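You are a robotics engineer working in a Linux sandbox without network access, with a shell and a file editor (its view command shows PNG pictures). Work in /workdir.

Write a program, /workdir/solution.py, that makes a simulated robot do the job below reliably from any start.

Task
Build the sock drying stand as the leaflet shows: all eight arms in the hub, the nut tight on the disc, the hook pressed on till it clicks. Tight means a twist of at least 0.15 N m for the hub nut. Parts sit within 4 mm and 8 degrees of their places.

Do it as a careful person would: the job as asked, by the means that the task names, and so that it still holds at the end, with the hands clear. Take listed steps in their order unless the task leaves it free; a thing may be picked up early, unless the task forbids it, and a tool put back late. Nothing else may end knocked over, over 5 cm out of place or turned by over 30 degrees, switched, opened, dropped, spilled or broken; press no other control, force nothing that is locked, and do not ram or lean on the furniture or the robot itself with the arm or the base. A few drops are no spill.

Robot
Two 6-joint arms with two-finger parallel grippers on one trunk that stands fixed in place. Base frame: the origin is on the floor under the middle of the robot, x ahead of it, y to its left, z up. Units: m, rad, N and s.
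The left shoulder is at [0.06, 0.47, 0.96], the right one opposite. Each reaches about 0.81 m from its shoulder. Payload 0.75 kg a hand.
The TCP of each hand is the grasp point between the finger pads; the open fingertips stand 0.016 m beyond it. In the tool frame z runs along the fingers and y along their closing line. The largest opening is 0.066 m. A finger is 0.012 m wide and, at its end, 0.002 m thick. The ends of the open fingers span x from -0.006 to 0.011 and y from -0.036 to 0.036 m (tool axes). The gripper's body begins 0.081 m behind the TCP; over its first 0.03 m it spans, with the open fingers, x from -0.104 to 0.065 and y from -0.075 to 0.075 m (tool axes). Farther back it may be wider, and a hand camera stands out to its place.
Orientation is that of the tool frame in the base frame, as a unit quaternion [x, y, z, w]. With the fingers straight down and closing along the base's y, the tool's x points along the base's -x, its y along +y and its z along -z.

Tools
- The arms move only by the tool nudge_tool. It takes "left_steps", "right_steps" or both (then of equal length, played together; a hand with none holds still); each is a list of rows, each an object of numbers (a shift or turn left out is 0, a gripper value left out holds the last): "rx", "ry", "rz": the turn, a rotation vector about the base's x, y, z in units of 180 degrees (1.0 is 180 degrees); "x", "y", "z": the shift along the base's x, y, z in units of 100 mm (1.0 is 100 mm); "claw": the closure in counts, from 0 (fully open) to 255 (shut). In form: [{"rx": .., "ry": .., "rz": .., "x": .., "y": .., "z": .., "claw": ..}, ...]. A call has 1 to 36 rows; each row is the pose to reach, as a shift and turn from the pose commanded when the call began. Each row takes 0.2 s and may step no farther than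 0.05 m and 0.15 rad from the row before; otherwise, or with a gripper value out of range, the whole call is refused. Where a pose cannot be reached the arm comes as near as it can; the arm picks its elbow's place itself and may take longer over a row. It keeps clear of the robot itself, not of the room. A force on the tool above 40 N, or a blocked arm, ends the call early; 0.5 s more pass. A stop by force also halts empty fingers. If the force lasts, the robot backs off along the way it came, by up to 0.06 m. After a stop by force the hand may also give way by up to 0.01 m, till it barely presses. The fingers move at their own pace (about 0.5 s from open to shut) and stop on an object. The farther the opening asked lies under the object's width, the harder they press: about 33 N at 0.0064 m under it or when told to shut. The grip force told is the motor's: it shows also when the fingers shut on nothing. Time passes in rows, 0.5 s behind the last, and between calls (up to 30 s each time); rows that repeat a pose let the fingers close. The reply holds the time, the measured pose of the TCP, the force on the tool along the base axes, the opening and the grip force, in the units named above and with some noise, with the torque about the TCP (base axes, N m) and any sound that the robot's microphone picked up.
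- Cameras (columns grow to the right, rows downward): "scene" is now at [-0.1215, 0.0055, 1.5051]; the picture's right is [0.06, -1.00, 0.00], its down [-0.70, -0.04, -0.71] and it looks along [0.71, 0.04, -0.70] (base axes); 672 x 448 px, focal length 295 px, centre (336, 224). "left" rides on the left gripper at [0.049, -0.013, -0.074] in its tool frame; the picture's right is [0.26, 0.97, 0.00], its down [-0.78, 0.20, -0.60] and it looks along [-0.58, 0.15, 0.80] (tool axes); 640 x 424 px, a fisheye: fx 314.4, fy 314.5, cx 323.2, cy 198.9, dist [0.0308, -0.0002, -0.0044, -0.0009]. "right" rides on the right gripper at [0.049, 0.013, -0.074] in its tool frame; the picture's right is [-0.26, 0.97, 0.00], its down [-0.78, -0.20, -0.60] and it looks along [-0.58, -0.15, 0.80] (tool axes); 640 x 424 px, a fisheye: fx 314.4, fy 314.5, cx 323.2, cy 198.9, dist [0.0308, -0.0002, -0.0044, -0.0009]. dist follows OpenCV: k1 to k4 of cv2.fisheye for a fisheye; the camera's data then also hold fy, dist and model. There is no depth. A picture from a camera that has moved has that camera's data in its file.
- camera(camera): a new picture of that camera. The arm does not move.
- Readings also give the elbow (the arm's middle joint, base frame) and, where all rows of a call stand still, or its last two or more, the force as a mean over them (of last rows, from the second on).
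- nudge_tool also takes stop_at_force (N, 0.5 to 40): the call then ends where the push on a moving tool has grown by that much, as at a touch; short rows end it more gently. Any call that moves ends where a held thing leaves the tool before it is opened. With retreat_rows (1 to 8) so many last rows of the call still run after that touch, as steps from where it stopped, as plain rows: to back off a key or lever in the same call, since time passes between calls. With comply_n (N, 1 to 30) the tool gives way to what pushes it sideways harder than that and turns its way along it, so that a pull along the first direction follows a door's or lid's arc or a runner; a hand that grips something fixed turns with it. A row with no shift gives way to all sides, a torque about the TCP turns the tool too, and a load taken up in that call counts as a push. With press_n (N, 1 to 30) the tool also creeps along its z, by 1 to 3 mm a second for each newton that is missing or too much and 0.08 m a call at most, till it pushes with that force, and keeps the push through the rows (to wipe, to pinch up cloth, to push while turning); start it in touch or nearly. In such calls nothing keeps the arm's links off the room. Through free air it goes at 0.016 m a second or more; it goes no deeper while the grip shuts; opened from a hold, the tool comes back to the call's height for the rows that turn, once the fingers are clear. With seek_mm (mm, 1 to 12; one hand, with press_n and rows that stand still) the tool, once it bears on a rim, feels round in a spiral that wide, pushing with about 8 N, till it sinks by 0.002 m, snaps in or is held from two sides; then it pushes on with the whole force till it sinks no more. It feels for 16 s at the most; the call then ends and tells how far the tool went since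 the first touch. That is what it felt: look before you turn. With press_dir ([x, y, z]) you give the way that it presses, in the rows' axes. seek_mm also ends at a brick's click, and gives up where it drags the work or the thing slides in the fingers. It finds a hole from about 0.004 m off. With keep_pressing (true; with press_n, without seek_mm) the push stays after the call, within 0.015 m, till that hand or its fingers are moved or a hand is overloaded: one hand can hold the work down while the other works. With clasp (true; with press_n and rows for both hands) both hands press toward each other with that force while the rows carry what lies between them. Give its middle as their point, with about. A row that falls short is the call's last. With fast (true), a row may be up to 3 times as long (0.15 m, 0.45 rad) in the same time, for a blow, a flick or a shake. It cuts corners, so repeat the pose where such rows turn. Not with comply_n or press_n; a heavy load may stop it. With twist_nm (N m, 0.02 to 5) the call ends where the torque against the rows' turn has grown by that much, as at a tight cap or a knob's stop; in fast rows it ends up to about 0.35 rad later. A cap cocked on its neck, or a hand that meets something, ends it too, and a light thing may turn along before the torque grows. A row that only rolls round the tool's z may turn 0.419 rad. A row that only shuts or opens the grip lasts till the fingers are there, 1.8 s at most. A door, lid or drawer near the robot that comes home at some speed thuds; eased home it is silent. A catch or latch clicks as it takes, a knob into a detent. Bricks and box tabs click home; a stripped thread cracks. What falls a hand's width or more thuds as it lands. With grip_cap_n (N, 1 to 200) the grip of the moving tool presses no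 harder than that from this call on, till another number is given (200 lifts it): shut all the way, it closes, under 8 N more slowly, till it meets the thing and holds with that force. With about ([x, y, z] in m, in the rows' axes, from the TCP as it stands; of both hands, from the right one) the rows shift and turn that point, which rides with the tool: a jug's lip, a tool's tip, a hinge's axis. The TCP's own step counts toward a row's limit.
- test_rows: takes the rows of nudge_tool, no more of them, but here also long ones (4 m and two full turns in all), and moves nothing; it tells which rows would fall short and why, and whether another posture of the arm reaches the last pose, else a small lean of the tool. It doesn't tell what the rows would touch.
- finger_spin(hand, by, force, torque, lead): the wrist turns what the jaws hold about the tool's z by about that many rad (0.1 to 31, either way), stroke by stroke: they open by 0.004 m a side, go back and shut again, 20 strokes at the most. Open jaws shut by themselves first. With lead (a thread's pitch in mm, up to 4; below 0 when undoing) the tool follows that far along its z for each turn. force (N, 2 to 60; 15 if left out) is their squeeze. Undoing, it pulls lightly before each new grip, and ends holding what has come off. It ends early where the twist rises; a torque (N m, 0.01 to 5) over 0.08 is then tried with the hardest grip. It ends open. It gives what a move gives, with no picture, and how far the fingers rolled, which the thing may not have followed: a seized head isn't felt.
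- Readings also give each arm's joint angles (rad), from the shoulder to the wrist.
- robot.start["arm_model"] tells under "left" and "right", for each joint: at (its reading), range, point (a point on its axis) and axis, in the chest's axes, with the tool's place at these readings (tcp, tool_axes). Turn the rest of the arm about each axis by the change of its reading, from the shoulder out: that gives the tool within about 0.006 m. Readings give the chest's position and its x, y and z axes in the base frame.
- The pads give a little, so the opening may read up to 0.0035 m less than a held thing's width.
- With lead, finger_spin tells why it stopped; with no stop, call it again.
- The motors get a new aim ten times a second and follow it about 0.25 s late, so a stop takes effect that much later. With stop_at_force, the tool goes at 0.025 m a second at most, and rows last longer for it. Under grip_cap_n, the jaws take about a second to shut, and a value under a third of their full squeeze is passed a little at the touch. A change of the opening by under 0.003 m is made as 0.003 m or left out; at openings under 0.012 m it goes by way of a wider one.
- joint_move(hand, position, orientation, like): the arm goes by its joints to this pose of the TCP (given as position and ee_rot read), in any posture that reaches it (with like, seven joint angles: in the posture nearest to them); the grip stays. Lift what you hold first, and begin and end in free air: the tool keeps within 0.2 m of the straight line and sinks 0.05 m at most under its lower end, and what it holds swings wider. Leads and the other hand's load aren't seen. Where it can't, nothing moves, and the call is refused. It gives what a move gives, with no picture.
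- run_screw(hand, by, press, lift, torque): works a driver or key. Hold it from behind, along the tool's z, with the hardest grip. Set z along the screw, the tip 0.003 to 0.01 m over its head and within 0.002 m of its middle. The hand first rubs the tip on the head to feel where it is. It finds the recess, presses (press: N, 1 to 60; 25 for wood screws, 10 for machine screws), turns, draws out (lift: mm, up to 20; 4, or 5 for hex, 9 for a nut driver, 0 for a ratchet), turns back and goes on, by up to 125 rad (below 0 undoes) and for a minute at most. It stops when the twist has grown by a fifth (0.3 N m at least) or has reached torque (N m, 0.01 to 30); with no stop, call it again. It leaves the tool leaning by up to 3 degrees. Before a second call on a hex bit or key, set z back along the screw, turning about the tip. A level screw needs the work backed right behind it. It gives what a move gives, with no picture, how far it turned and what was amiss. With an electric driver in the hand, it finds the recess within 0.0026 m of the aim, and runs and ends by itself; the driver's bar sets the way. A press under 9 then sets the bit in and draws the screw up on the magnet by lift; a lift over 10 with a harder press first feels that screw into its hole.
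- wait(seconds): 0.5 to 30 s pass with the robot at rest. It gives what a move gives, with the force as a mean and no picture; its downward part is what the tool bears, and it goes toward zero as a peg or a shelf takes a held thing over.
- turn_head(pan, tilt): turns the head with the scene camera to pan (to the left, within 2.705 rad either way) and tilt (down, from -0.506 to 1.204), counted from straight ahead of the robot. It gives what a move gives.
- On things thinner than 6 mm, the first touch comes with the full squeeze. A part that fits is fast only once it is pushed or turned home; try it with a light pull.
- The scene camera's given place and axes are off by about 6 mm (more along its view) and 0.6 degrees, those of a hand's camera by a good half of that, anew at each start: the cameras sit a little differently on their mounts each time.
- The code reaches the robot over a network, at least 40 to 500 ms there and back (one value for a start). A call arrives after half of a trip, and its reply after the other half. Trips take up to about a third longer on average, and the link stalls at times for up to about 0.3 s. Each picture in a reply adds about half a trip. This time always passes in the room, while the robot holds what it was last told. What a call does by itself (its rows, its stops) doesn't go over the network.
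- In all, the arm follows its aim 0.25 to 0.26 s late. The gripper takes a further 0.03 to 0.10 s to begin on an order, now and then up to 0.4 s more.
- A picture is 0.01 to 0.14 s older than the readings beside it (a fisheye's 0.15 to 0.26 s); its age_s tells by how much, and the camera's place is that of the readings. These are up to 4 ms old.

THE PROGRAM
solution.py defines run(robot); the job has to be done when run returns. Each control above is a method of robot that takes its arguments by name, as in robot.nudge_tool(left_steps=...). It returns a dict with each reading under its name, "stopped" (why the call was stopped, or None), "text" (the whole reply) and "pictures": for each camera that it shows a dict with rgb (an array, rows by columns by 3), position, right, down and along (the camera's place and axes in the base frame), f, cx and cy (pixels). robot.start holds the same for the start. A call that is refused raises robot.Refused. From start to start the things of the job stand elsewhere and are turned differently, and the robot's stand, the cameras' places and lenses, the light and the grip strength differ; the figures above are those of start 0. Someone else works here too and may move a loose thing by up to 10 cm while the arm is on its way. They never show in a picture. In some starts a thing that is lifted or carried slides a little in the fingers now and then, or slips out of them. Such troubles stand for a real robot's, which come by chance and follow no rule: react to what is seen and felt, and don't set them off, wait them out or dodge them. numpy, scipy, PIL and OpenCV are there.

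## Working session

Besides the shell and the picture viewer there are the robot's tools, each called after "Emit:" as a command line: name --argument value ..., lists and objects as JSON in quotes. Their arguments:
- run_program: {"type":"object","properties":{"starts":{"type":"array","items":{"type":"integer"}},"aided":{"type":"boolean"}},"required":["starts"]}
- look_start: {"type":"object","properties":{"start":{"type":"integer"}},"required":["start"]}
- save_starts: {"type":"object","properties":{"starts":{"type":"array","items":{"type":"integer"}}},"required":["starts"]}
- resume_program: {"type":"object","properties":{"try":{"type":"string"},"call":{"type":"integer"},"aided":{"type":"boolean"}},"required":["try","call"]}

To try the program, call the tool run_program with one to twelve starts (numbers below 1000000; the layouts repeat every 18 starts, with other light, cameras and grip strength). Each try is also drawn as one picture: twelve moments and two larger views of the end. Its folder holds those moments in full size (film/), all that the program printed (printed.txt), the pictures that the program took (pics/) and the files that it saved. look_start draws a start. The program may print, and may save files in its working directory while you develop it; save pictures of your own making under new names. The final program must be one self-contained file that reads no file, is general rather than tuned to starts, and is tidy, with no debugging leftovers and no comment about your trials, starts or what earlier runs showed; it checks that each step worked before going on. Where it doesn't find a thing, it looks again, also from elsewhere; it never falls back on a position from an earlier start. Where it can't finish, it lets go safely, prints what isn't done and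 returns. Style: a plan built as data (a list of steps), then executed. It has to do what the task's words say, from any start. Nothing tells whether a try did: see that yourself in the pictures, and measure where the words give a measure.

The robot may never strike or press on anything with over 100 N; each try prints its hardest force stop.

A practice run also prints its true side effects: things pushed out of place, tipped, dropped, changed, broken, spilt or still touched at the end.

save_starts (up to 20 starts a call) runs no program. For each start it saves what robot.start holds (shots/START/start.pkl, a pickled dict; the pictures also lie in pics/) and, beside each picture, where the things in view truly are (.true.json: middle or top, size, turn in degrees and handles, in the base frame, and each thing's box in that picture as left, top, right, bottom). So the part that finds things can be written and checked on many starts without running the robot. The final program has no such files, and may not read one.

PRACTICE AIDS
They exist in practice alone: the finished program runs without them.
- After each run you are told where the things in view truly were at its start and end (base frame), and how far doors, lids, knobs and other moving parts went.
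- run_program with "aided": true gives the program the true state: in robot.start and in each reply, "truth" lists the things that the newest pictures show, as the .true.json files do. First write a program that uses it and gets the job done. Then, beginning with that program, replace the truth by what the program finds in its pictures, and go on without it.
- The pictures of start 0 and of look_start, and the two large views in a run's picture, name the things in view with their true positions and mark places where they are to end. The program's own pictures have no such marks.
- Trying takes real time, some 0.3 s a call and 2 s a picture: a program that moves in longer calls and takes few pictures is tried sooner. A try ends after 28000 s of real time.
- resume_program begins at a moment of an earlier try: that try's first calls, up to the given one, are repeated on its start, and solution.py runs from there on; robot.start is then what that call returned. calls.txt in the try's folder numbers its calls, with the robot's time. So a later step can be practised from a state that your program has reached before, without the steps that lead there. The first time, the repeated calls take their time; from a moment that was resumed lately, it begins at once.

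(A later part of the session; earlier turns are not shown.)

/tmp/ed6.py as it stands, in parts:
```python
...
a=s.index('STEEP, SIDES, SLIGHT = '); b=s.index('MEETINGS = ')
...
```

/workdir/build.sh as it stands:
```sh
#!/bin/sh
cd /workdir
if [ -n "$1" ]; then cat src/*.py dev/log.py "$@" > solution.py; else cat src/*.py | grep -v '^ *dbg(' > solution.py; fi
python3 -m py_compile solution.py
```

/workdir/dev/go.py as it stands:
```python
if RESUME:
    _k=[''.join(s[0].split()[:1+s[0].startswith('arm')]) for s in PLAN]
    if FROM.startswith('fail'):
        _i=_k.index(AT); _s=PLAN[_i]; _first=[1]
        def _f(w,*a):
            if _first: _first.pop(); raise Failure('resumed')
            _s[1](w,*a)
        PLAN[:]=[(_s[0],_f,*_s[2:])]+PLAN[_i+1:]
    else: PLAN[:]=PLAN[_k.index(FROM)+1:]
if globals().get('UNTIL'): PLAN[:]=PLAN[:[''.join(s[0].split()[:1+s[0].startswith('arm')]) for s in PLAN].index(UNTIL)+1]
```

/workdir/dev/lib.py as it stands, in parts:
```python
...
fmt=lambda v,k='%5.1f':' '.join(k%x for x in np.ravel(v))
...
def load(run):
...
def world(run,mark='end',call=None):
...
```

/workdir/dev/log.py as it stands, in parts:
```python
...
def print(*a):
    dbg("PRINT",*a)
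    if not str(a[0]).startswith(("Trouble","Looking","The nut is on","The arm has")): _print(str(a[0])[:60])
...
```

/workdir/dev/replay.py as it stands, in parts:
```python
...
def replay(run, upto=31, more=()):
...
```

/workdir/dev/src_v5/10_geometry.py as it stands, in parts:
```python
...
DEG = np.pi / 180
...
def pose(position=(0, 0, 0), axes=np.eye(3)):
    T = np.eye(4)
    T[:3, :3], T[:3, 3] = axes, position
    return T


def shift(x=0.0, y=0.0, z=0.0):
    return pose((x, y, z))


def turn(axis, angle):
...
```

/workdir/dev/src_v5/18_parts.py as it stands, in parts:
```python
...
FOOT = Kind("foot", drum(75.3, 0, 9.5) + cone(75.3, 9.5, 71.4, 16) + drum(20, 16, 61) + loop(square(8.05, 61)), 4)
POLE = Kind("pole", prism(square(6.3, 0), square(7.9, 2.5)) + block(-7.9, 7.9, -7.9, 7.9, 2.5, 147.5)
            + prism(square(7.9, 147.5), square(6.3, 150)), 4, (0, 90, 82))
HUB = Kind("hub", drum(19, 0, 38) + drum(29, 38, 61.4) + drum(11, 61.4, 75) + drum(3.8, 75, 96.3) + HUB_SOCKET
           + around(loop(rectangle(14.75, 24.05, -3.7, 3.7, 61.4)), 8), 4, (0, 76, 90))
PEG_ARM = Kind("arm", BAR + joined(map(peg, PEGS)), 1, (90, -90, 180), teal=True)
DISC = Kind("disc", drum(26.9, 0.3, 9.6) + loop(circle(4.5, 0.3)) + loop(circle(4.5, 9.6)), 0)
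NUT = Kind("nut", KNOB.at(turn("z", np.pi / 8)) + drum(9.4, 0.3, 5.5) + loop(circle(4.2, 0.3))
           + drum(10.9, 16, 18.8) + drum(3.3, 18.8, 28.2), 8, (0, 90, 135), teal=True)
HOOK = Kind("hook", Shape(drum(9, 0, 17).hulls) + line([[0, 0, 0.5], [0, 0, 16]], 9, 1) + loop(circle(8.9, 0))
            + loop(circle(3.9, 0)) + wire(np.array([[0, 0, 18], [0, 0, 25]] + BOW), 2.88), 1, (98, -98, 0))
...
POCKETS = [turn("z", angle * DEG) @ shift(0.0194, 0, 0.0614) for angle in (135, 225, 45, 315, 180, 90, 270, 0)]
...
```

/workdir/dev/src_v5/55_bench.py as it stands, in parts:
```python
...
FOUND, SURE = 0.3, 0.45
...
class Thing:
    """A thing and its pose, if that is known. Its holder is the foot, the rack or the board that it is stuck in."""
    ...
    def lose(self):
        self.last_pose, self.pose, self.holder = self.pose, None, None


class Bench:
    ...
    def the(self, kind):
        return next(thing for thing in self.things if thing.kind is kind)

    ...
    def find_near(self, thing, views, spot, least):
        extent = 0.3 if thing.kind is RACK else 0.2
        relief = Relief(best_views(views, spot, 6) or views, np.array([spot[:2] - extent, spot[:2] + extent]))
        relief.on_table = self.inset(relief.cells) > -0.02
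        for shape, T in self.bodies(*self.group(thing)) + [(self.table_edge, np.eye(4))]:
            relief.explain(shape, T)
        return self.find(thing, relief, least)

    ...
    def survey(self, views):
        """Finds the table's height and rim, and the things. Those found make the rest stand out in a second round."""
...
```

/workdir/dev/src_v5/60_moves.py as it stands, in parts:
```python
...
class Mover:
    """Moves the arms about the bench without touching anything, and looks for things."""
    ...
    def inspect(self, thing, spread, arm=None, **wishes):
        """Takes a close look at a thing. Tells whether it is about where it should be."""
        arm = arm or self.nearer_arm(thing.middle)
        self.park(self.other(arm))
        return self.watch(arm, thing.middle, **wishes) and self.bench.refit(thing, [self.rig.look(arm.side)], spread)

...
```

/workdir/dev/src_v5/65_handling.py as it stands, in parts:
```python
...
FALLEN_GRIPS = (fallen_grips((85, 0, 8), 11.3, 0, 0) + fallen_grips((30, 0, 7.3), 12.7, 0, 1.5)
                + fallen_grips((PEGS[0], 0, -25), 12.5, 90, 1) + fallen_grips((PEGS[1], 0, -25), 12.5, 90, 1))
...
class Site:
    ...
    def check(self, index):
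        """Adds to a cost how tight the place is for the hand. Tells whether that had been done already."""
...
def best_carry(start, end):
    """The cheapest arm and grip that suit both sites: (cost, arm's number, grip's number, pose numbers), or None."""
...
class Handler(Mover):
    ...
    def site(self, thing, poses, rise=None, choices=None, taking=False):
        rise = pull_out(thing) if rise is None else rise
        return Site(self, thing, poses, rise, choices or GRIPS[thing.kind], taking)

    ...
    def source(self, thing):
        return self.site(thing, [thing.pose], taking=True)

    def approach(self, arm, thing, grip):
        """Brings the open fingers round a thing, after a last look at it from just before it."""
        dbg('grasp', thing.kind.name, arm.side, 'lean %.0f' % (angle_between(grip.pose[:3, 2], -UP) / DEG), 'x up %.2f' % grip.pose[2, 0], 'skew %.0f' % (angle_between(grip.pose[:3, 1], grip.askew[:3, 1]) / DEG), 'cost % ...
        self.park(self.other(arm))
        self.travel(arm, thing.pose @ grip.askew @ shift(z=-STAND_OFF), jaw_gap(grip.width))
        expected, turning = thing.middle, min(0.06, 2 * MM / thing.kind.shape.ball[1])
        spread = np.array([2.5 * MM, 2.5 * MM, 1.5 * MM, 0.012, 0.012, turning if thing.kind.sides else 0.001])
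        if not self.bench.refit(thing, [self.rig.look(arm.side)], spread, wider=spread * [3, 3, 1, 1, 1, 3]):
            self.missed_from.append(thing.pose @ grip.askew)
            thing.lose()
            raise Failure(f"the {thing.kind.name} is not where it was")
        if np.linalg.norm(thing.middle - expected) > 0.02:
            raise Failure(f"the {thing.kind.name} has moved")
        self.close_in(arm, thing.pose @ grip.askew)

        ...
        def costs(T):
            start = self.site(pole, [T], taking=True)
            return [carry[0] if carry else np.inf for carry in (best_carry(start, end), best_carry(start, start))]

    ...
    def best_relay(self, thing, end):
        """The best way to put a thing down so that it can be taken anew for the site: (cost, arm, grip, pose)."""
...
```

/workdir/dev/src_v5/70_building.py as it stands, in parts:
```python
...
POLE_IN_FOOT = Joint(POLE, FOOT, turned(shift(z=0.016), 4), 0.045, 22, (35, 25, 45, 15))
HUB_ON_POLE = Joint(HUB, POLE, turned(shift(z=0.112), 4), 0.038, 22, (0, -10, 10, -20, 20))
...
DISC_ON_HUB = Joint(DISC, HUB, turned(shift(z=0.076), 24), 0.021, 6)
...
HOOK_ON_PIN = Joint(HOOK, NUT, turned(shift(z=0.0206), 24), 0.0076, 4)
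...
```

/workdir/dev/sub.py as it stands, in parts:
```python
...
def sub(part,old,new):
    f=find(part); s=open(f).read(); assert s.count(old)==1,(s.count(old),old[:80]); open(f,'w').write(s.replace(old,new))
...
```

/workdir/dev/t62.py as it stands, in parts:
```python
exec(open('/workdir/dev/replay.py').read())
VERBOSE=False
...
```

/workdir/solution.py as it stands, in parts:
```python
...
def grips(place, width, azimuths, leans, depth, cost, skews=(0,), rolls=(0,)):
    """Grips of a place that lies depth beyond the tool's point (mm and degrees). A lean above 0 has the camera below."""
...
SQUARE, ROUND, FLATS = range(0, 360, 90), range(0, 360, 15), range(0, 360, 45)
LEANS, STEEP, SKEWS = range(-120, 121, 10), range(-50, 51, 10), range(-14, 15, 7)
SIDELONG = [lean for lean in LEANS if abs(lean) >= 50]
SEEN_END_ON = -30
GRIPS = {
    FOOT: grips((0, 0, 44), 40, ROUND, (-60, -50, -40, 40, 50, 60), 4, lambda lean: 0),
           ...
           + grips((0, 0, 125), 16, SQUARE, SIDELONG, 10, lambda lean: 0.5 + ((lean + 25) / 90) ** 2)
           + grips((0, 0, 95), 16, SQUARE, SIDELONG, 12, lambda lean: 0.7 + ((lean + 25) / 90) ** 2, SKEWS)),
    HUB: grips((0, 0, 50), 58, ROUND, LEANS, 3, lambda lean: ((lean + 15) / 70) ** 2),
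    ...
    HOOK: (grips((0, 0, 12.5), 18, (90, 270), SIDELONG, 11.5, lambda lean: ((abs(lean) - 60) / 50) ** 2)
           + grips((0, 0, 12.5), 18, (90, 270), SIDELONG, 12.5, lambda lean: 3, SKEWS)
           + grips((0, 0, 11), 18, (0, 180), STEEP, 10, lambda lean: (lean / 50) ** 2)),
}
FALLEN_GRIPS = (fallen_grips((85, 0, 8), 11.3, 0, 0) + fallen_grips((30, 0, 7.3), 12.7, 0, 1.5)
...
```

```bash
cd /workdir && sed -n 1,95p src/50_robot.py; sed -n 125,207p src/60_moves.py
```

```text
# ---------------------------------------------------------------- the robot

OPEN = 0.066
STIFFNESS = np.array([100.0, 260, 260, 40, 80, 28])
IDLE_FRICTION = np.array([0.42, 0.4, 0.5, 0.09, 0.18, 0.12])
LOAD_FRICTION = np.array([0, 0.57, 0.55, 0, 0.1, 0])


class Arm:
    """One arm. Joint angles and tool poses are the true ones, as far as the calibration knows them."""

    def __init__(self, rig, side):
        self.rig, self.side = rig, side
        start = rig.readings
        model = start["arm_model"][side]
        self.sign = np.array([1 if axis == "y" else np.sign(model["axis"][0][2]) for axis, _ in CHAIN])
        self.limits = np.delete(model["range"], 2, 0) + [0.04, -0.04]
        self.limits[2, 0], self.limits[4, 0] = 0.38, 0.25
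        self.shoulder_read = pose(np.round(np.add(start["chest position"], model["point"][1]), 2))
        self.mount_read = inverse(self.tool_read()) @ View(side, start["pictures"][side]).read
        self.aim = self.offset = np.zeros(6)
        self.calibrate(np.zeros(18))
        self.way, self.trim = np.zeros(6), np.zeros(6)
        self.in_step = self.by_joints = self.makeshift = False
        self.held = self.hold = self.width = None

    def calibrate(self, errors):
        self.aim, self.offset = self.aim + errors[:6] - self.offset, errors[:6]
        self.mount = nudged(self.mount_read, errors[6:12])
        self.shoulder = nudged(self.shoulder_read, errors[12:])

    def reading(self, name):
        return np.array(self.rig.readings[f"{self.side}_{name}"], float)

    def tool_read(self):
        return pose(self.reading("position"), Rotation.from_quat(self.reading("ee_rot")).as_matrix())

    def joints(self):
        """The joint angles, made finer by the reading of the tool's position."""
        q = np.delete(self.reading("joint angles"), 2) * self.sign
        where = forward(self.shoulder_read, q)[0][:3, 3]
        J = jacobian(self.shoulder_read, q, where)[:3]
        return q + J.T @ np.linalg.solve(J @ J.T + 0.02 * np.eye(3), self.reading("position") - where) + self.offset

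    def tool(self, q=None):
        return forward(self.shoulder, self.joints() if q is None else q)[0]

    def opening(self):
        return float(self.reading("gripper_width"))

    def has_slipped(self):
        return self.held and (self.width is None or abs(self.opening() - self.width) > 3 * MM)

    def solve(self, T):
        """Joint angles for a tool pose, or None where it is out of reach or near a singular posture."""
        q = backward(self.shoulder, T)
        return q if self.margin(q) >= 0 else None

    def reach(self, T):
        q = self.solve(T)
        if q is None:
            raise Failure(f"the {self.side} arm cannot reach there")
        return q

    def margin(self, q):
        """How far the nearest joint is from its limit."""
        return np.minimum(q - self.offset - self.limits[:, 0], self.limits[:, 1] - q + self.offset).min(-1)

    def strain(self, T):
        """How awkward tool poses are: about 0 if easy, 1 near a limit or stretched, infinite beyond or folded up."""
        q = backward(self.shoulder, T)
        margin, elbow = self.margin(q), q[..., 2]
        cost = np.exp(np.minimum(0.1 - margin, 1) / 0.12) + 2 * np.maximum(1.25 - elbow, 0) ** 2
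        return np.where((margin > 0.04) & (elbow < 2.75), cost, np.inf)

    def sag(self, q):
        """How far each joint comes to rest from its aim under the arm's own weight."""
        T, points, _ = forward(self.shoulder, q)
        weights = ((points[4], 3.2, 3), (apply(T, [0, 0, -0.1]), 5.8, 5))
        torque = sum(-weight * jacobian(self.shoulder, q, point)[2] * (np.arange(6) < bearers)
                     for point, weight, bearers in weights)
        return torque / STIFFNESS

    def flex(self, q, force):
        """How far each joint's aim has to lie beyond it for the tool to exert this force."""
        return force @ jacobian(self.shoulder, q, self.tool(q)[:3, 3])[:3] / STIFFNESS

    def dead_band(self, q):
        """How far each joint trails its aim through friction, which grows with the load."""
        return IDLE_FRICTION / STIFFNESS + LOAD_FRICTION * np.abs(self.sag(q))

    def bodies(self, q=None, opening=None):
        """The fingers, the palm, the forearm and the upper arm."""
        q = self.joints() if q is None else q
        T, points, _ = forward(self.shoulder, q)
        return postures

    def park(self, arm):
        T = beside_shoulder(arm, *PARKED)
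        if np.linalg.norm(between(arm.tool(), T)) > 0.1:
            self.travel(arm, T, None if arm.held else OPEN)
        if not arm.in_step:
            arm.jump(arm.solve(T))

    def viewpoints(self, arm, point, elevations, distances, keep_from=(), across=np.zeros(3), dip=0.25):
        """Tool poses, the best first, from which the hand's camera sees the point, if it can across a direction.

        The line of sight dips toward the fingers. Places that have been looked from in this step come later."""
        sight = unit([-dip, -6 * arm.mount[1, 3], 1])
        sideways = unit(np.cross(sight, [1, 0, 0]))
        eye_to_tool = inverse(pose(arm.mount[:3, 3], np.c_[np.cross(sideways, sight), sideways, sight]))
        ways = list(itertools.product(range(0, 360, 15), enumerate(elevations), enumerate(distances), range(0, 360, 60)))
        poses = np.array([pose(point) @ attitude(azimuth * DEG, (90 - elevation) * DEG, roll * DEG) @ shift(z=-distance)
                          for azimuth, (_, elevation), (_, distance), roll in ways]) @ eye_to_tool
        joints = backward(arm.shoulder, poses)
        costs = (arm.strain(poses) + [0.4 * way[1][0] + 0.3 * way[2][0] for way in ways]
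                 + 0.25 * np.nan_to_num(np.abs(joints - arm.joints()).max(1)) + (poses[:, :3, :3] @ sight @ across) ** 2
                 + 0.3 * sum(np.linalg.norm(poses[:, :3, 3] - place, axis=1) < 0.06 for place in self.looked_from))
        busy = self.other(arm).bodies() + list(keep_from)
        others = self.bench.obstacles() + busy + self.bench.load(self.other(arm))
        screens = [(shape, T, 0) for shape, T in others]
        for k in np.argsort(costs)[:np.isfinite(costs).sum()]:
            eye = apply(poses[k], arm.mount[:3, 3])
            near = point[None] + 0.045 * unit(eye - point)
            if not hidden(near, eye, screens, 3 * MM).any() and self.room(arm, joints[k], OPEN, others) > 0.025:
                yield poses[k]

    def watch(self, arm, point, elevations=(60, 45, 75, 30), distances=(0.17, 0.22, 0.3), **wishes):
        """Points an empty hand's camera at the point. Tells whether it could."""
        for T in itertools.islice(self.viewpoints(arm, point, elevations, distances, **wishes), 0, 12, 4):
            try:
                self.looked_from.append(T[:3, 3])
                self.travel(arm, T, OPEN)
                return True
            except Failure as failure:
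                print(f"Looking from elsewhere, as {failure}.")
        return False

    def nearer_arm(self, point):
        return min(self.arms, key=lambda arm: np.linalg.norm(point - arm.shoulder[:3, 3]) + bool(arm.held))

    def rack_hand(self):
        return min(self.arms, key=lambda arm: np.linalg.norm(self.bench.the(RACK).middle - arm.shoulder[:3, 3]))

    def inspect(self, thing, spread, arm=None, **wishes):
        """Takes a close look at a thing. Tells whether it is about where it should be."""
        arm = arm or self.nearer_arm(thing.middle)
        self.park(self.other(arm))
        return self.watch(arm, thing.middle, **wishes) and self.bench.refit(thing, [self.rig.look(arm.side)], spread)

    def seek(self, thing):
        """Looks for a thing that is not where it was: first round that place, then all over the table."""
        height, views = self.bench.height, []
        spots = [np.array([x, y, height]) for x in (0.34, 0.56) for y in (-0.42, -0.16, 0.1, 0.36)]
        last_pose = thing.last_pose if thing.pose is None else thing.pose
        if last_pose is not None:
            last_seen = apply(last_pose, thing.kind.shape.ball[0])
            spots.sort(key=lambda spot: np.linalg.norm(spot - last_seen))
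            spots.insert(0, np.r_[last_seen[:2], height])
        for spot in spots:
            arm = self.nearer_arm(spot)
            self.park(self.other(arm))
            eyes, aimed = [], spot + 0.06 * thing.fitted * UP
            for T in self.viewpoints(arm, aimed, (62, 50, 75), (0.3, 0.36, 0.24), dip=0.5):
                eye = apply(T, arm.mount[:3, 3])
                if all(np.linalg.norm(eye - other) > 0.15 for other in eyes):
                    eyes.append(eye)
                    self.looked_from.append(T[:3, 3])
                    self.travel(arm, T, OPEN)
                    views.append(self.rig.look(arm.side))
                if len(eyes) == 3:
                    break
            if eyes and self.bench.find_near(thing, views, spot, SURE):
                return
        if not any(self.bench.find_near(thing, views, spot, FOUND + 0.05) for spot in spots):
            raise Failure(f"the {thing.kind.name} is nowhere to be seen")
```

```bash
cd /workdir && cat > /tmp/r106.py <<'EOF'
exec(open('/workdir/dev/replay.py').read())
w,V,view,files=replay('060_start106')
VERBOSE=False
import inspect
print(inspect.getsource(Mover.get_bearings) if False else '')
w.bench.survey(V)
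b=w.bench
for t in b.things[:9]: print(t.kind.name, None if t.pose is None else fmt(1e3*t.middle))
print('height',b.height)
# build the stand where it ended
foot=b.the(FOOT); foot.pose=shift(0.396,0.071,b.height)@turn('z',-73*DEG); foot.holder=FOOT
def put(kind,T): t=b.the(kind); t.pose=T; t.holder=FOOT; return T
P=put(POLE,foot.pose@POLE_IN_FOOT.seats[0]); H=put(HUB,P@HUB_ON_POLE.seats[0])
for t,p in zip(b.things[9:],POCKETS): t.pose=H@p; t.holder=FOOT
D=put(DISC,H@DISC_ON_HUB.seats[0]); N=put(NUT,D@shift(z=0.0096))
hook=b.the(HOOK); hook.lose()
VERBOSE=True
views=[view(k) for k in range(157,160)]
print(b.find_near(hook,views,np.array([0.63,-0.3,b.height]),SURE))
print(hook.pose, hook.middle)
pickle.dump(dict(things=[(t.pose,t.last_pose) for t in b.things],height=b.height,rim=b.rim),open('/tmp/w106.pkl','wb'))
goals=[N@s for s in HOOK_ON_PIN.seats]
end=w.site(hook,goals,HOOK_ON_PIN.rise); start=w.source(hook)
print('finite start',np.isfinite(start.costs).sum((1,2)))
print('direct',best_carry(start,end)); print('self',best_carry(start,start))
for g in np.flatnonzero(np.isfinite(w.source(hook).costs[1,:,0])):
    s=w.source(hook); c=s.costs[1,g,0]; s.check((1,g,0)); G=s.choices[g]
    print(g,'%.2f -> %.2f'%(c,s.costs[1,g,0]),'cost %.1f'%G.cost,'z in hook',fmt(G.pose[:3,2],'%.2f'),'world',fmt((hook.pose@G.askew)[:3,2],'%.2f'),'end %.1f'%end.costs[1,g].min())
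print(w.best_relay(hook,end))
EOF
sed -n '/def get_bearings/,/def room/p' src/60_moves.py; time python3 /tmp/r106.py 2>&1 | tail -90
```

```text
    def get_bearings(self):
        """Looks at the room from many sides, well above the table, to calibrate the robot and find the things."""
        def go(arm, place):
            arm.play(arm.aims([arm.solve(beside_shoulder(arm, *place))]), 0.24)

        for arm in self.arms:
            q = arm.joints()
            arm.jump(np.r_[q[0], q[1] - 0.2, q[2:] + [0.1, 0, 0.1, 0]])
            go(arm, PARKED)
        views = []
        for pan, tilt in ((0.35, 0.75), (-0.35, 0.75), (0, 0.85)):
            self.rig.call("turn_head", pan=pan, tilt=tilt)
            views.append(self.rig.look("scene"))
        for arm in self.arms:
            for place in GLANCES:
                go(arm, place)
                views.append(self.rig.look(arm.side))
            go(arm, PARKED)
        agreeing = self.rig.calibrate(views)
        dbg('agree', agreeing, *[fmt(np.r_[a.offset, between(a.mount_read, a.mount), between(a.shoulder_read, a.shoulder)] * 1e3, '%.0f') + ';' for a in self.arms])
        if np.median(agreeing) < 30:
            raise Failure("the pictures do not agree with each other")
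        self.bench.survey(views)
        if self.bench.the(RACK).pose is None:
            self.seek(self.bench.the(RACK))

    def room(self, arm, q, opening, others, enough=0.03):
[335. 324. 302. 162. 236. 189. 155. 140. 337.  92.  84. 184.  74. 292. 105. 251. 182. 119. 146. 133. 161. 101. 322.  76.  91. 217. 136. 237. 134. 197. 157.]

foot 543.8  58.3 770.6
arm board 476.7 336.3 769.3
hub board 562.5 -238.4 753.6
leaflet 843.7 -27.0 874.2
pole 662.0 -255.4 823.0
hub 551.1 -268.6 796.7
disc 682.4 -182.7 748.5
nut 386.1 -337.8 754.6
hook 609.9 -215.5 755.4
height 0.7396287580552432
   refit hook m 0.02 s 6  -0.2   0.4  -0.1  -3.2  -1.5  -0.6 
   search hook m 0.71 s 114 637.6 -328.4 748.9 0.71
True
[[ 0.9776 -0.088  -0.1911  0.6376]
 [ 0.1995  0.1003  0.9747 -0.3284]
 [-0.0666 -0.9911  0.1156  0.7489]
 [ 0.      0.      0.      1.    ]] [ 0.632  -0.2992  0.7523]
finite start [0 0]
direct None
self None
None
real	0m54.080s
user	1m13.959s
sys	0m2.966s
```

```bash
cd /workdir && cat > /tmp/cov.py <<'EOF'
exec(open('/workdir/dev/lib.py').read())
VERBOSE=False
w=world('058_start89','end'); b=w.bench; a=w.arms[1]
def maxr(kind,rest,yaw,choices=None):
    th=Thing(kind); rs=np.arange(0.5,0.8,0.005)
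    P=[shift(a.shoulder[0,3]+r,a.shoulder[1,3],b.height+0.008)@turn('z',yaw*DEG)@rest for r in rs]
    s=w.site(th,P,taking=True,choices=choices); ok=np.isfinite(s.costs[1]).any(0)
    return rs[ok].max() if ok.any() else 0
if __name__=='__main__':
  for kind in (HOOK,NUT,DISC,HUB,POLE,PEG_ARM):
    for tilt,rest in zip(kind.tilts,kind.rests):
        print('%-5s %4d'%(kind.name,tilt),fmt([1e3*maxr(kind,rest,y,FALLEN_GRIPS if kind is PEG_ARM else None) for y in range(0,360,15)],'%3.0f'))
  R={}
  for f in glob.glob('/workdir/shots/*/pics'):
    seen={}
    for g in glob.glob(f+'/*.true.json'):
        d=json.load(open(g)); d=d if isinstance(d,list) else d.get('things',d.get('truth',[]))
        for t in d: seen[t['name']]=t
    for n,t in seen.items():
        c=np.array(t.get('centre',t.get('middle')))[:2]; R.setdefault(n,[]).append(min(np.linalg.norm(c-[0.06,s*0.47]) for s in (1,-1)))
  for n,r in R.items(): print(n,len(r),fmt(1e3*np.percentile(r,[50,75,85,90,95,98,100]),'%.0f'))
EOF
python3 /tmp/cov.py
```

```text
hook    98 605 630 650 670 680 685 685 685 680 670 650 630 605 620 655 680 700 700 700 700 700 680 655 620
hook   -98 605 620 655 680 700 700 700 700 700 680 655 620 605 630 650 670 680 685 685 685 680 670 650 630
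hook     0 710 720 695 695 720 720 595 720 720 695 695 720 710 720 695 695 720 720 595 720 720 695 695 720
nut      0 710 715 715 710 715 715 710 715 715 710 715 715 710 715 715 710 715 715 710 715 715 710 715 715
nut     90 720 720 715 720 720 695 695 695 720 720 715 720 720 720 710 710 710 715 705 715 710 710 710 720
nut    135 710 695 680 650 620 585 550 585 620 650 680 695 710 720 715 715 700 720 715 720 700 715 715 720
disc     0 720 720 720 720 720 720 720 720 720 720 720 720 720 720 720 720 720 720 720 720 720 720 720 720
hub      0 735 735 735 735 735 735 735 735 735 735 735 735 735 735 735 735 735 735 735 735 735 735 735 735
hub     76 725 725 715 720 725 720 715 720 725 720 725 725 725 715 725 725 725 725 725 725 725 725 725 715
hub     90 720 725 720 715 715 695 685 695 715 715 720 725 720 725 720 720 720 725 725 725 720 720 720 725
pole     0 755 770 750 720 750 770 755 770 750 720 750 770 755 770 750 720 750 770 755 770 750 720 750 770
pole    90 600 625 645 655 665 670 670 670 665 655 645 625 600 630 670 700 730 760 760 760 730 700 670 630
pole    82 605 625 650 670 685 690 690 690 685 670 650 625 605 640 670 695 740 770 765 770 740 695 670 640
arm     90 750 740 725 720 725 730 725 730 750 755 735 730 745 750 750 745 735 715 710 715 715 750 755 755
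arm    -90 750 755 755 750 715 715 710 715 735 745 750 750 745 730 735 755 750 730 725 730 725 720 725 740
arm    180 630 670 700 725 740 745 740 755 765 760 745 720 680 720 745 760 765 755 740 745 740 725 700 670
sock stand foot 122 589 633 637 665 681 681 681
square pole 122 516 557 608 638 661 661 661
sock stand hub 122 474 559 606 625 680 680 691
peg arm 122 560 608 630 651 651 652 652
locking disc 122 445 501 549 613 686 686 686
hub nut 121 385 506 570 611 613 613 613
sock stand hook 122 406 498 569 582 604 604 604
arm board 110 436 485 494 509 541 550 552
hub board 110 441 479 485 553 597 597 597
sock stand leaflet 1 779 779 779 779 779 779 779
```

```bash
cd /workdir && cat d.sh; ls dev; cat dev/res.py 2>/dev/null; cat dev/sub.py
```

```text
#!/bin/sh
# d.sh [run glob] [grep -v pattern]
f=$(ls -d /workdir/runs/${1:-*} | tail -1); echo $f; grep -Ev '^    |^  File.*(run|experiment|lambda.)$' $f/dbg.txt | grep -Ev "${2:-XXXX}" | cut -c1-190 | sed 's/  */ /g'
after.sh
base0.py
calib.py
calls.py
cam0.py
cams.py
drop.py
droplying.py
e1.py
e10.py
e11.py
e2.py
e3.py
e4.py
e5.py
e6.py
e7.py
e8.py
e9.py
final_v1.py
final_v2.py
final_v3.py
final_v4.py
final_v5.py
fitkin.py
fits.py
foot.py
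go.py
ho.sh
jam.py
kin0.py
lag.py
layouts.py
lib.py
log.py
lying.py
models.py
own.py
pics.py
replay.py
resume.py
sfm.py
slide.py
src_v3
src_v4
src_v5
state.py
sub.py
sum.py
surveys.py
t50.py
t51.py
t52.py
t53.py
t60.py
t61.py
t62.py
t63.py
teal.py
twists.py
unused.py
yaws.py
import re,glob
def find(part): return [f for f in sorted(glob.glob('/workdir/src/*.py')) if part in f][0]
def sub(part,old,new):
    f=find(part); s=open(f).read(); assert s.count(old)==1,(s.count(old),old[:80]); open(f,'w').write(s.replace(old,new))
def put(part,name,new):
    """replace def/class `name` (with its decorators) by new text"""
    f=find(part); L=open(f).read().split('\n'); ks=[i for i,l in enumerate(L) if re.match(r'\s*(def|class) %s\b'%name,l)]; assert len(ks)==1,(name,ks)
    a=k=ks[0]; ind=len(L[k])-len(L[k].lstrip())
    while L[a-1].strip().startswith('@'): a-=1
    b=k+1
    while b<len(L) and (not L[b].strip() or len(L[b])-len(L[b].lstrip())>ind): b+=1
    while not L[b-1].strip(): b-=1
    if not new: b+=1 if ind else 2
    L[a:b]=new.strip('\n').split('\n') if new else []; open(f,'w').write('\n'.join(L))
```

```bash
cd /workdir && cat dev/resume.py; cat dev/droplying.py; sed -n 95,225p src/50_robot.py
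```

```text
import sys,pickle,zlib,base64,glob,os
run,name=sys.argv[1:3]; d=sorted(glob.glob(f'/workdir/runs/{run}*'))[0]
P=pickle.load(open(d+'/log.pkl','rb')); S=P['dump']['marks'][name]
base=int(open(d+'/calls.txt').read().strip().split('\n')[-1].split()[0])-len(P['log'])
open('/workdir/dev/state.py','w').write('RESUME=%r\nFROM=%r\n'%(base64.b64encode(zlib.compress(pickle.dumps(S))).decode(),name)); print(os.path.basename(d),'call',S['call']+base)
_take=Handler.take; _dropped=set(); _rng=np.random.default_rng()
def _take_and_drop(self,arm,thing,grip):
    _take(self,arm,thing,grip)
    if thing in _dropped or thing.kind is not PEG_ARM: return
    _dropped.add(thing)
    if len(_dropped) not in DROPS: return
    b=self.bench; spots,_=self.free_spots(thing,0.045); foot=b.the(FOOT).middle
    spots=spots[(b.inset(spots)>0.075)&(np.linalg.norm(spots-foot,axis=1)<0.24)]
    for _ in range(300 if len(spots) else 0):
        T=pose(_rng.choice(spots))@shift(z=0.075)@turn('z',_rng.uniform(0,6.3))@turn('x',_rng.choice([-0.4,0.4]))@shift(-0.065)@inverse(arm.hold)
        q=arm.solve(T)
        if q is not None and arm.strain(T)<2 and self.room(arm,q,0.02,b.bodies())>0.012:
            self.travel(arm,T); dbg('TESTDROP',fmt(1e3*apply(T@arm.hold,[0.06,0,0]))); arm.grip(0.025); self.back_off(arm,-0.04*T[:3,2]); arm.hold=shift(z=0.04)@arm.hold; raise Failure('test drop')
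Handler.take=_take_and_drop
DROPS=(2,6); UNTIL=None
        T, points, _ = forward(self.shoulder, q)
        upper = self.shoulder @ turn("z", q[0]) @ turn("y", q[1])
        forearm = pose(points[4], (upper @ turn("y", q[2]))[:3, :3])
        hand = hand_bodies(T, self.opening() if opening is None else opening)
        return hand + [(FOREARM_LINK, forearm), (UPPER_LINK, upper)]

    def hop(self, aim):
        """Sets the aim by the joints, which is more exact than rows are."""
        T = forward(self.shoulder_read, aim - self.offset)[0]
        reply = self.rig.call("joint_move", hand=self.side, position=T[:3, 3].tolist(),
                              orientation=Rotation.from_matrix(T[:3, :3]).as_quat().tolist(),
                              like=np.insert((aim - self.offset) * self.sign, 2, 0).tolist())
        self.aim, self.in_step, self.by_joints = aim, True, True
        if reply["stopped"]:
            self.lose_step()
            raise Failure(reply["stopped"])

    def jump(self, q):
        self.hop(q - self.sag(q))

    def play(self, aims, speed=0.2, opening=None):
        """Moves the aim through these joint angles."""
        path = [self.aim]
        for aim in aims:
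            start = path[-1]
            for count in itertools.count(int(np.abs(aim - start).max() / 0.2) + 1):
                piece = np.linspace(start, aim, count + 1)
                tools = [self.tool(q) for q in piece]
                steps = np.array([between(a, b) for a, b in zip(tools, tools[1:])]).reshape(-1, 2, 3)
                if np.all(np.linalg.norm(steps, axis=2) <= [0.2 * speed, 0.145]):
                    break
            path.extend(piece[1:])
        path += path[-1:] * np.searchsorted([0.003, 0.015], np.linalg.norm(steps[-1], axis=1) @ [1, 0.1])
        for first in range(1, len(path), 36):
            begin = forward(self.shoulder_read, self.aim - self.offset)[0]
            steps = [between(begin, forward(self.shoulder_read, q - self.offset)[0]) for q in path[first:first + 36]]
            rows = [dict(zip(("x", "y", "z", "rx", "ry", "rz"), np.r_[s[:3] * 10, s[3:] / np.pi].tolist()))
                    for s in steps]
            if opening is not None:
                rows[0]["claw"] = round(255 * (1 - min(opening, OPEN) / OPEN))
            reply = self.rig.call("nudge_tool", **{self.side + "_steps": rows})
            self.aim, self.by_joints = path[first + len(rows) - 1], False
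            if reply["stopped"] or any(words in reply["text"] for words in ("out of reach", "would meet")):
                self.lose_step()
                raise Failure(reply["stopped"] or f"the {self.side} arm fell short")

    def lose_step(self):
        """After a stop the robot aims at where it stood, which is known only roughly."""
        self.aim, self.in_step, self.by_joints = self.joints(), False, False

    def aims(self, path, force=None):
        """The aims that draw the joints along this path against friction and weight, and add a force at the tool."""
        aims, last = [], self.joints()
        for q in path:
            moves = np.abs(q - last) > 0.0012
            self.way, last = np.where(moves, np.sign(q - last), self.way), np.where(moves, q, last)
            aims.append(q - self.sag(q) + self.way * self.dead_band(q) + self.trim)
            if force is not None:
                aims[-1] += self.flex(q, force)
        return aims

    def straight(self, T):
        """Joint angles along the straight line to a tool pose."""
        start = self.tool()
        step = between(start, T)
        count = int(max(np.linalg.norm(step[:3]) / 0.02, np.linalg.norm(step[3:]) / 0.12)) + 1
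        return [self.reach(nudged(start, step * (k + 1) / count)) for k in range(count)]

    def glide(self, T, speed=0.12, force=None):
        self.play(self.aims(self.straight(T), force), speed)

    def press(self, T, push, speed):
        """Goes straight to a pose and then bears down on what is there."""
        path = self.straight(T)
        self.play(self.aims(path) + self.aims(path[-1:], -push * UP), speed)

    def sink(self, depth):
        """Lowers the tool by up to this depth, till it comes down on something."""
        start, sunk, before = self.tool(), 0.0, -np.inf
        while before + 0.8 * MM < sunk < depth:
            self.hop(*self.aims([self.reach(shift(z=-sunk - 4 * MM) @ start)]))
            sunk, before = start[2, 3] - self.tool()[2, 3], sunk

    def settle(self, T, slack, point=(0, 0, 0), tries=6):
        """Brings a point of the tool within slack (sideways, in height, in turn) of its place at T.

        Where the tool meets something, it stays just over that."""
        trim = self.trim
        if not self.by_joints:
            self.hop(*self.aims([self.reach(T)]))
        for _ in range(tries):
            miss = between(self.tool() @ pose(point), T @ pose(point)) / np.repeat(slack, [2, 1, 3])
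            if max(np.linalg.norm(miss[:2]), abs(miss[2]), np.linalg.norm(miss[3:])) < 1 or self.is_blocked():
                break
            self.correct(T, slack, point)
        self.trim = self.lag()
        if self.is_blocked():
            dbg('      touched', self.reading('ft_force'), fmt(self.trim * 1e3, '%.0f'))
            self.trim = trim
            self.hop(*self.aims([self.reach(shift(z=1.5 * MM) @ self.tool())]))
        dbg('      settled', _, fmt(between(self.tool() @ pose(point), T @ pose(point)) * 1e3), '| trim', fmt(self.trim * 1e3, '%.0f'))

    def lag(self):
        """How far the aim lies from where weight and friction alone would put it."""
        q = self.joints()
        return self.aim - (q - self.sag(q) + self.way * self.dead_band(q))

    def is_blocked(self):
        return self.reading("ft_force")[2] > 9 or np.abs(self.lag()).max() > 0.024

    def correct(self, T, slack, point):
        """One small move toward T: the one with the least expected miss, as a joint that turns back lands less surely."""
        q, scale, options = self.joints(), 1 / np.repeat(slack, [2, 1, 3]), []
        here = self.tool(q) @ pose(point)
        miss, J = scale * between(here, T @ pose(point)), scale[:, None] * jacobian(self.shoulder, q, here[:3, 3])
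        for used in itertools.product((0, 1), repeat=3):
            free = J * (used + (1, 1, 1))
            move = np.linalg.solve(free.T @ free + 10 * np.eye(6), free.T @ miss)
            scatter = np.where(move * self.way < 0, 0.3 * self.dead_band(q), 0.0007) * (move != 0)
            options.append((np.sum((J @ move - miss) ** 2) + np.sum((J * scatter) ** 2), move))
        self.trim = self.lag()
        self.hop(*self.aims([q + min(options, key=lambda option: option[0])[1]]))

    def relax(self, opening=None):
        """Takes all strain out of the arm where it stands."""
        self.way = np.zeros(6)
        self.play(self.aims([self.joints()]), opening=opening)

    def grip(self, opening):
        self.play([self.aim], opening=opening)
```

```bash
cd /workdir && python3 - <<'EOF'
exec(open('dev/sub.py').read())
sub('65_','''SEEN_END_ON = -30
''','''ASLANT = [side + slant for side in (90, 270) for slant in (-20, -10, 10, 20)]
SEEN_END_ON = -30
''')
sub('65_','''SIDELONG, 12.5, lambda lean: 3, SKEWS)
''','''SIDELONG, 12.5, lambda lean: 3, SKEWS)
           + grips((0, 0, 12.5), 18, ASLANT, SIDELONG, 12.5, lambda lean: 6, SKEWS[::2])
''')
sub('65_','''           + grips((0, 0, 95), 16, SQUARE, SIDELONG, 12, lambda lean: 0.7 + ((lean + 25) / 90) ** 2, SKEWS)),''',
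'''           + grips((0, 0, 95), 16, SQUARE, SIDELONG, 12, lambda lean: 0.7 + ((lean + 25) / 90) ** 2, range(-28, 29, 7))),''')
EOF
python3 /tmp/cov.py | head -13 | grep -E "hook|pole"
cat >> /tmp/r106.py <<'EOF'
import zlib,base64
S0=pickle.load(open('/workdir/shots/106/start.pkl','rb'))
start={k:(v if k!='pictures' else {c:{**p,'rgb':np.zeros((1,1,3))} for c,p in v.items()}) for k,v in S0.items()}
hook.lose()
for a in w.arms: a.in_step=False
S=dict(call=0,start=start,readings={k:v for k,v in w.rig.readings.items() if k not in('pictures','truth')},head=w.rig.head_mount,whites=w.rig.whites,height=b.height,rim=b.rim,edge=b.table_edge.edges[::2].astype(np.float16),
  things=[{k:v.name if isinstance(v,Kind) else v for k,v in t.__dict__.items() if k!='kind'} for t in b.things],
  arms=[{**{k:v for k,v in a.__dict__.items() if k not in('rig','limits')},'held':None} for a in w.arms])
open('/workdir/dev/state.py','w').write('RESUME=%r\nFROM="fail"\nAT="hook"\n'%base64.b64encode(zlib.compress(pickle.dumps(S))).decode())
EOF
time python3 /tmp/r106.py | tail -22 | cut -c1-200; ./build.sh dev/state.py dev/go.py
```

```text
hook    98 665 685 705 710 705 695 685 695 705 710 705 685 665 680 695 705 705 700 705 700 705 705 695 680
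hook   -98 665 680 695 705 705 700 705 700 705 705 695 680 665 685 700 710 705 695 685 695 705 710 705 685
hook     0 710 720 705 725 720 725 715 725 720 725 705 720 710 720 705 725 720 725 715 725 720 725 705 720
pole     0 765 770 765 745 765 770 765 770 765 745 765 770 765 770 765 745 765 770 765 770 765 745 765 770
pole    90 625 645 660 670 670 670 670 670 670 670 660 645 625 660 695 715 730 760 760 760 730 715 695 660
pole    82 635 650 670 685 690 690 690 690 690 685 670 650 635 670 695 710 740 770 765 770 740 710 695 670
440 1.58 -> 1.66 cost 10.0 z in hook 0.17 0.97 0.17 world 0.01 0.29 -0.96 end 0.0
441 0.97 -> 1.93 cost 10.0 z in hook 0.17 0.98 -0.00 world 0.08 0.13 -0.99 end 0.0
442 0.97 -> 1.26 cost 6.0 z in hook 0.17 0.98 -0.00 world 0.08 0.13 -0.99 end 0.0
443 0.97 -> 1.09 cost 10.0 z in hook 0.17 0.98 -0.00 world 0.08 0.13 -0.99 end 0.0
444 1.62 -> inf cost 10.0 z in hook 0.17 0.97 -0.17 world 0.07 -0.04 -1.00 end 0.0
445 1.09 -> 1.42 cost 6.0 z in hook 0.17 0.97 -0.17 world 0.12 -0.04 -0.99 end 0.0
446 0.74 -> 0.93 cost 10.0 z in hook 0.17 0.97 -0.17 world 0.16 -0.03 -0.99 end 0.0
448 1.49 -> 1.96 cost 6.0 z in hook 0.16 0.93 -0.34 world 0.14 -0.21 -0.97 end 0.0
449 0.70 -> 0.86 cost 10.0 z in hook 0.16 0.93 -0.34 world 0.22 -0.18 -0.96 end 0.0
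452 0.83 -> 1.00 cost 10.0 z in hook 0.15 0.85 -0.50 world 0.28 -0.34 -0.90 end 0.0
455 1.22 -> 1.47 cost 10.0 z in hook 0.13 0.75 -0.64 world 0.33 -0.48 -0.81 end 0.1
relay 7.682748740456111 (np.int64(1), np.int64(229)) (np.int64(1), np.int64(9)) 470.2 -427.2 750.9
(np.float64(7.682748740456111), <__main__.Arm object at 0x7fe978b68cd0>, Grip(pose=array([[-0.    , -0.9397,  0.342 , -0.0043],
       [-0.    ,  0.342 ,  0.9397, -0.0117],
       [-1.    ,  0.    , -0.    ,  0.0125],
       [ 0.    ,  0.    ,  0.    ,  1.    ]]), width=0.018000000000000002, cost=6.0, askew=array([[-0.    , -0.9397,  0.342 , -0.0043],
       [-0.    ,  0.342 ,  0.9397, -0.0117],
       [-1.    ,  0.    , -0.    ,  0.0125],
       [ 0.    ,  0.    ,  0.    ,  1.    ]])), array([[-0.9397,  0.0476, -0.3387,  0.4702],
       [ 0.342 ,  0.1308, -0.9305, -0.4272],
       [ 0.    , -0.9903, -0.1392,  0.7509],
       [ 0.    ,  0.    ,  0.    ,  1.    ]]))
real	0m54.984s
user	1m10.920s
sys	0m3.169s
```

Emit:
resume_program --try "060_start106" --call 697

```text
start 106: the program ran to its end; ended at 1255 s after 60 calls; force stops 0; side effects: none; picture: runs/062_start106/film.png
truly, at the start (base frame, m): sock stand foot middle [0.542, 0.059, 0.77], turned -78.0 degrees; square pole middle [0.661, -0.255, 0.822], turned -73.0 degrees; sock stand hub middle [0.55, -0.268, 0.796], turned 144.0 degrees; peg arm middle [0.351, 0.361, 0.783], turned -99.0 degrees; peg arm middle [0.387, 0.355, 0.783], turned -99.0 degrees; peg arm middle [0.422, 0.349, 0.783], turned -99.0 degrees; peg arm middle [0.458, 0.343, 0.783], turned -99.0 degrees; peg arm middle [0.493, 0.337, 0.783], turned -99.0 degrees; peg arm middle [0.529, 0.331, 0.783], turned -99.0 degrees; peg arm middle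 [0.565, 0.326, 0.783], turned -99.0 degrees; peg arm middle [0.6, 0.32, 0.783], turned -99.0 degrees; locking disc middle [0.683, -0.182, 0.75], turned 23.0 degrees; hub nut middle [0.385, -0.338, 0.754], turned 164.0 degrees; sock stand hook middle [0.608, -0.215, 0.754], turned -127.0 degrees; arm board middle [0.475, 0.336, 0.77], turned -99.0 degrees; hub board middle [0.562, -0.238, 0.753], turned -73.0 degrees
truly, at the end (base frame, m): sock stand foot middle [0.396, 0.071, 0.77], turned -73.0 degrees; square pole middle [0.396, 0.071, 0.83], turned -73.0 degrees; sock stand hub middle [0.396, 0.071, 0.916], turned 108.0 degrees; peg arm middle [0.356, -0.001, 0.911], turned -119.0 degrees; peg arm middle [0.474, 0.094, 0.911], turned 16.0 degrees; peg arm middle [0.417, -0.008, 0.911], turned -76.0 degrees; peg arm middle [0.318, 0.047, 0.911], turned -163.0 degrees; peg arm middle [0.372, 0.148, 0.911], turned 107.0 degrees; peg arm middle [0.323, 0.108, 0.911], turned 153.0 degrees; peg arm middle [0.466, 0.03, 0.911], turned -31.0 degrees; peg arm middle [0.435, 0.142, 0.911], turned 61.0 degrees; locking disc middle [0.396, 0.071, 0.948], turned 78.0 degrees; hub nut middle [0.396, 0.071, 0.967], turned 29.0 degrees; sock stand hook middle [0.396, 0.071, 1.003], turned 21.0 degrees
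The stand is built.
```

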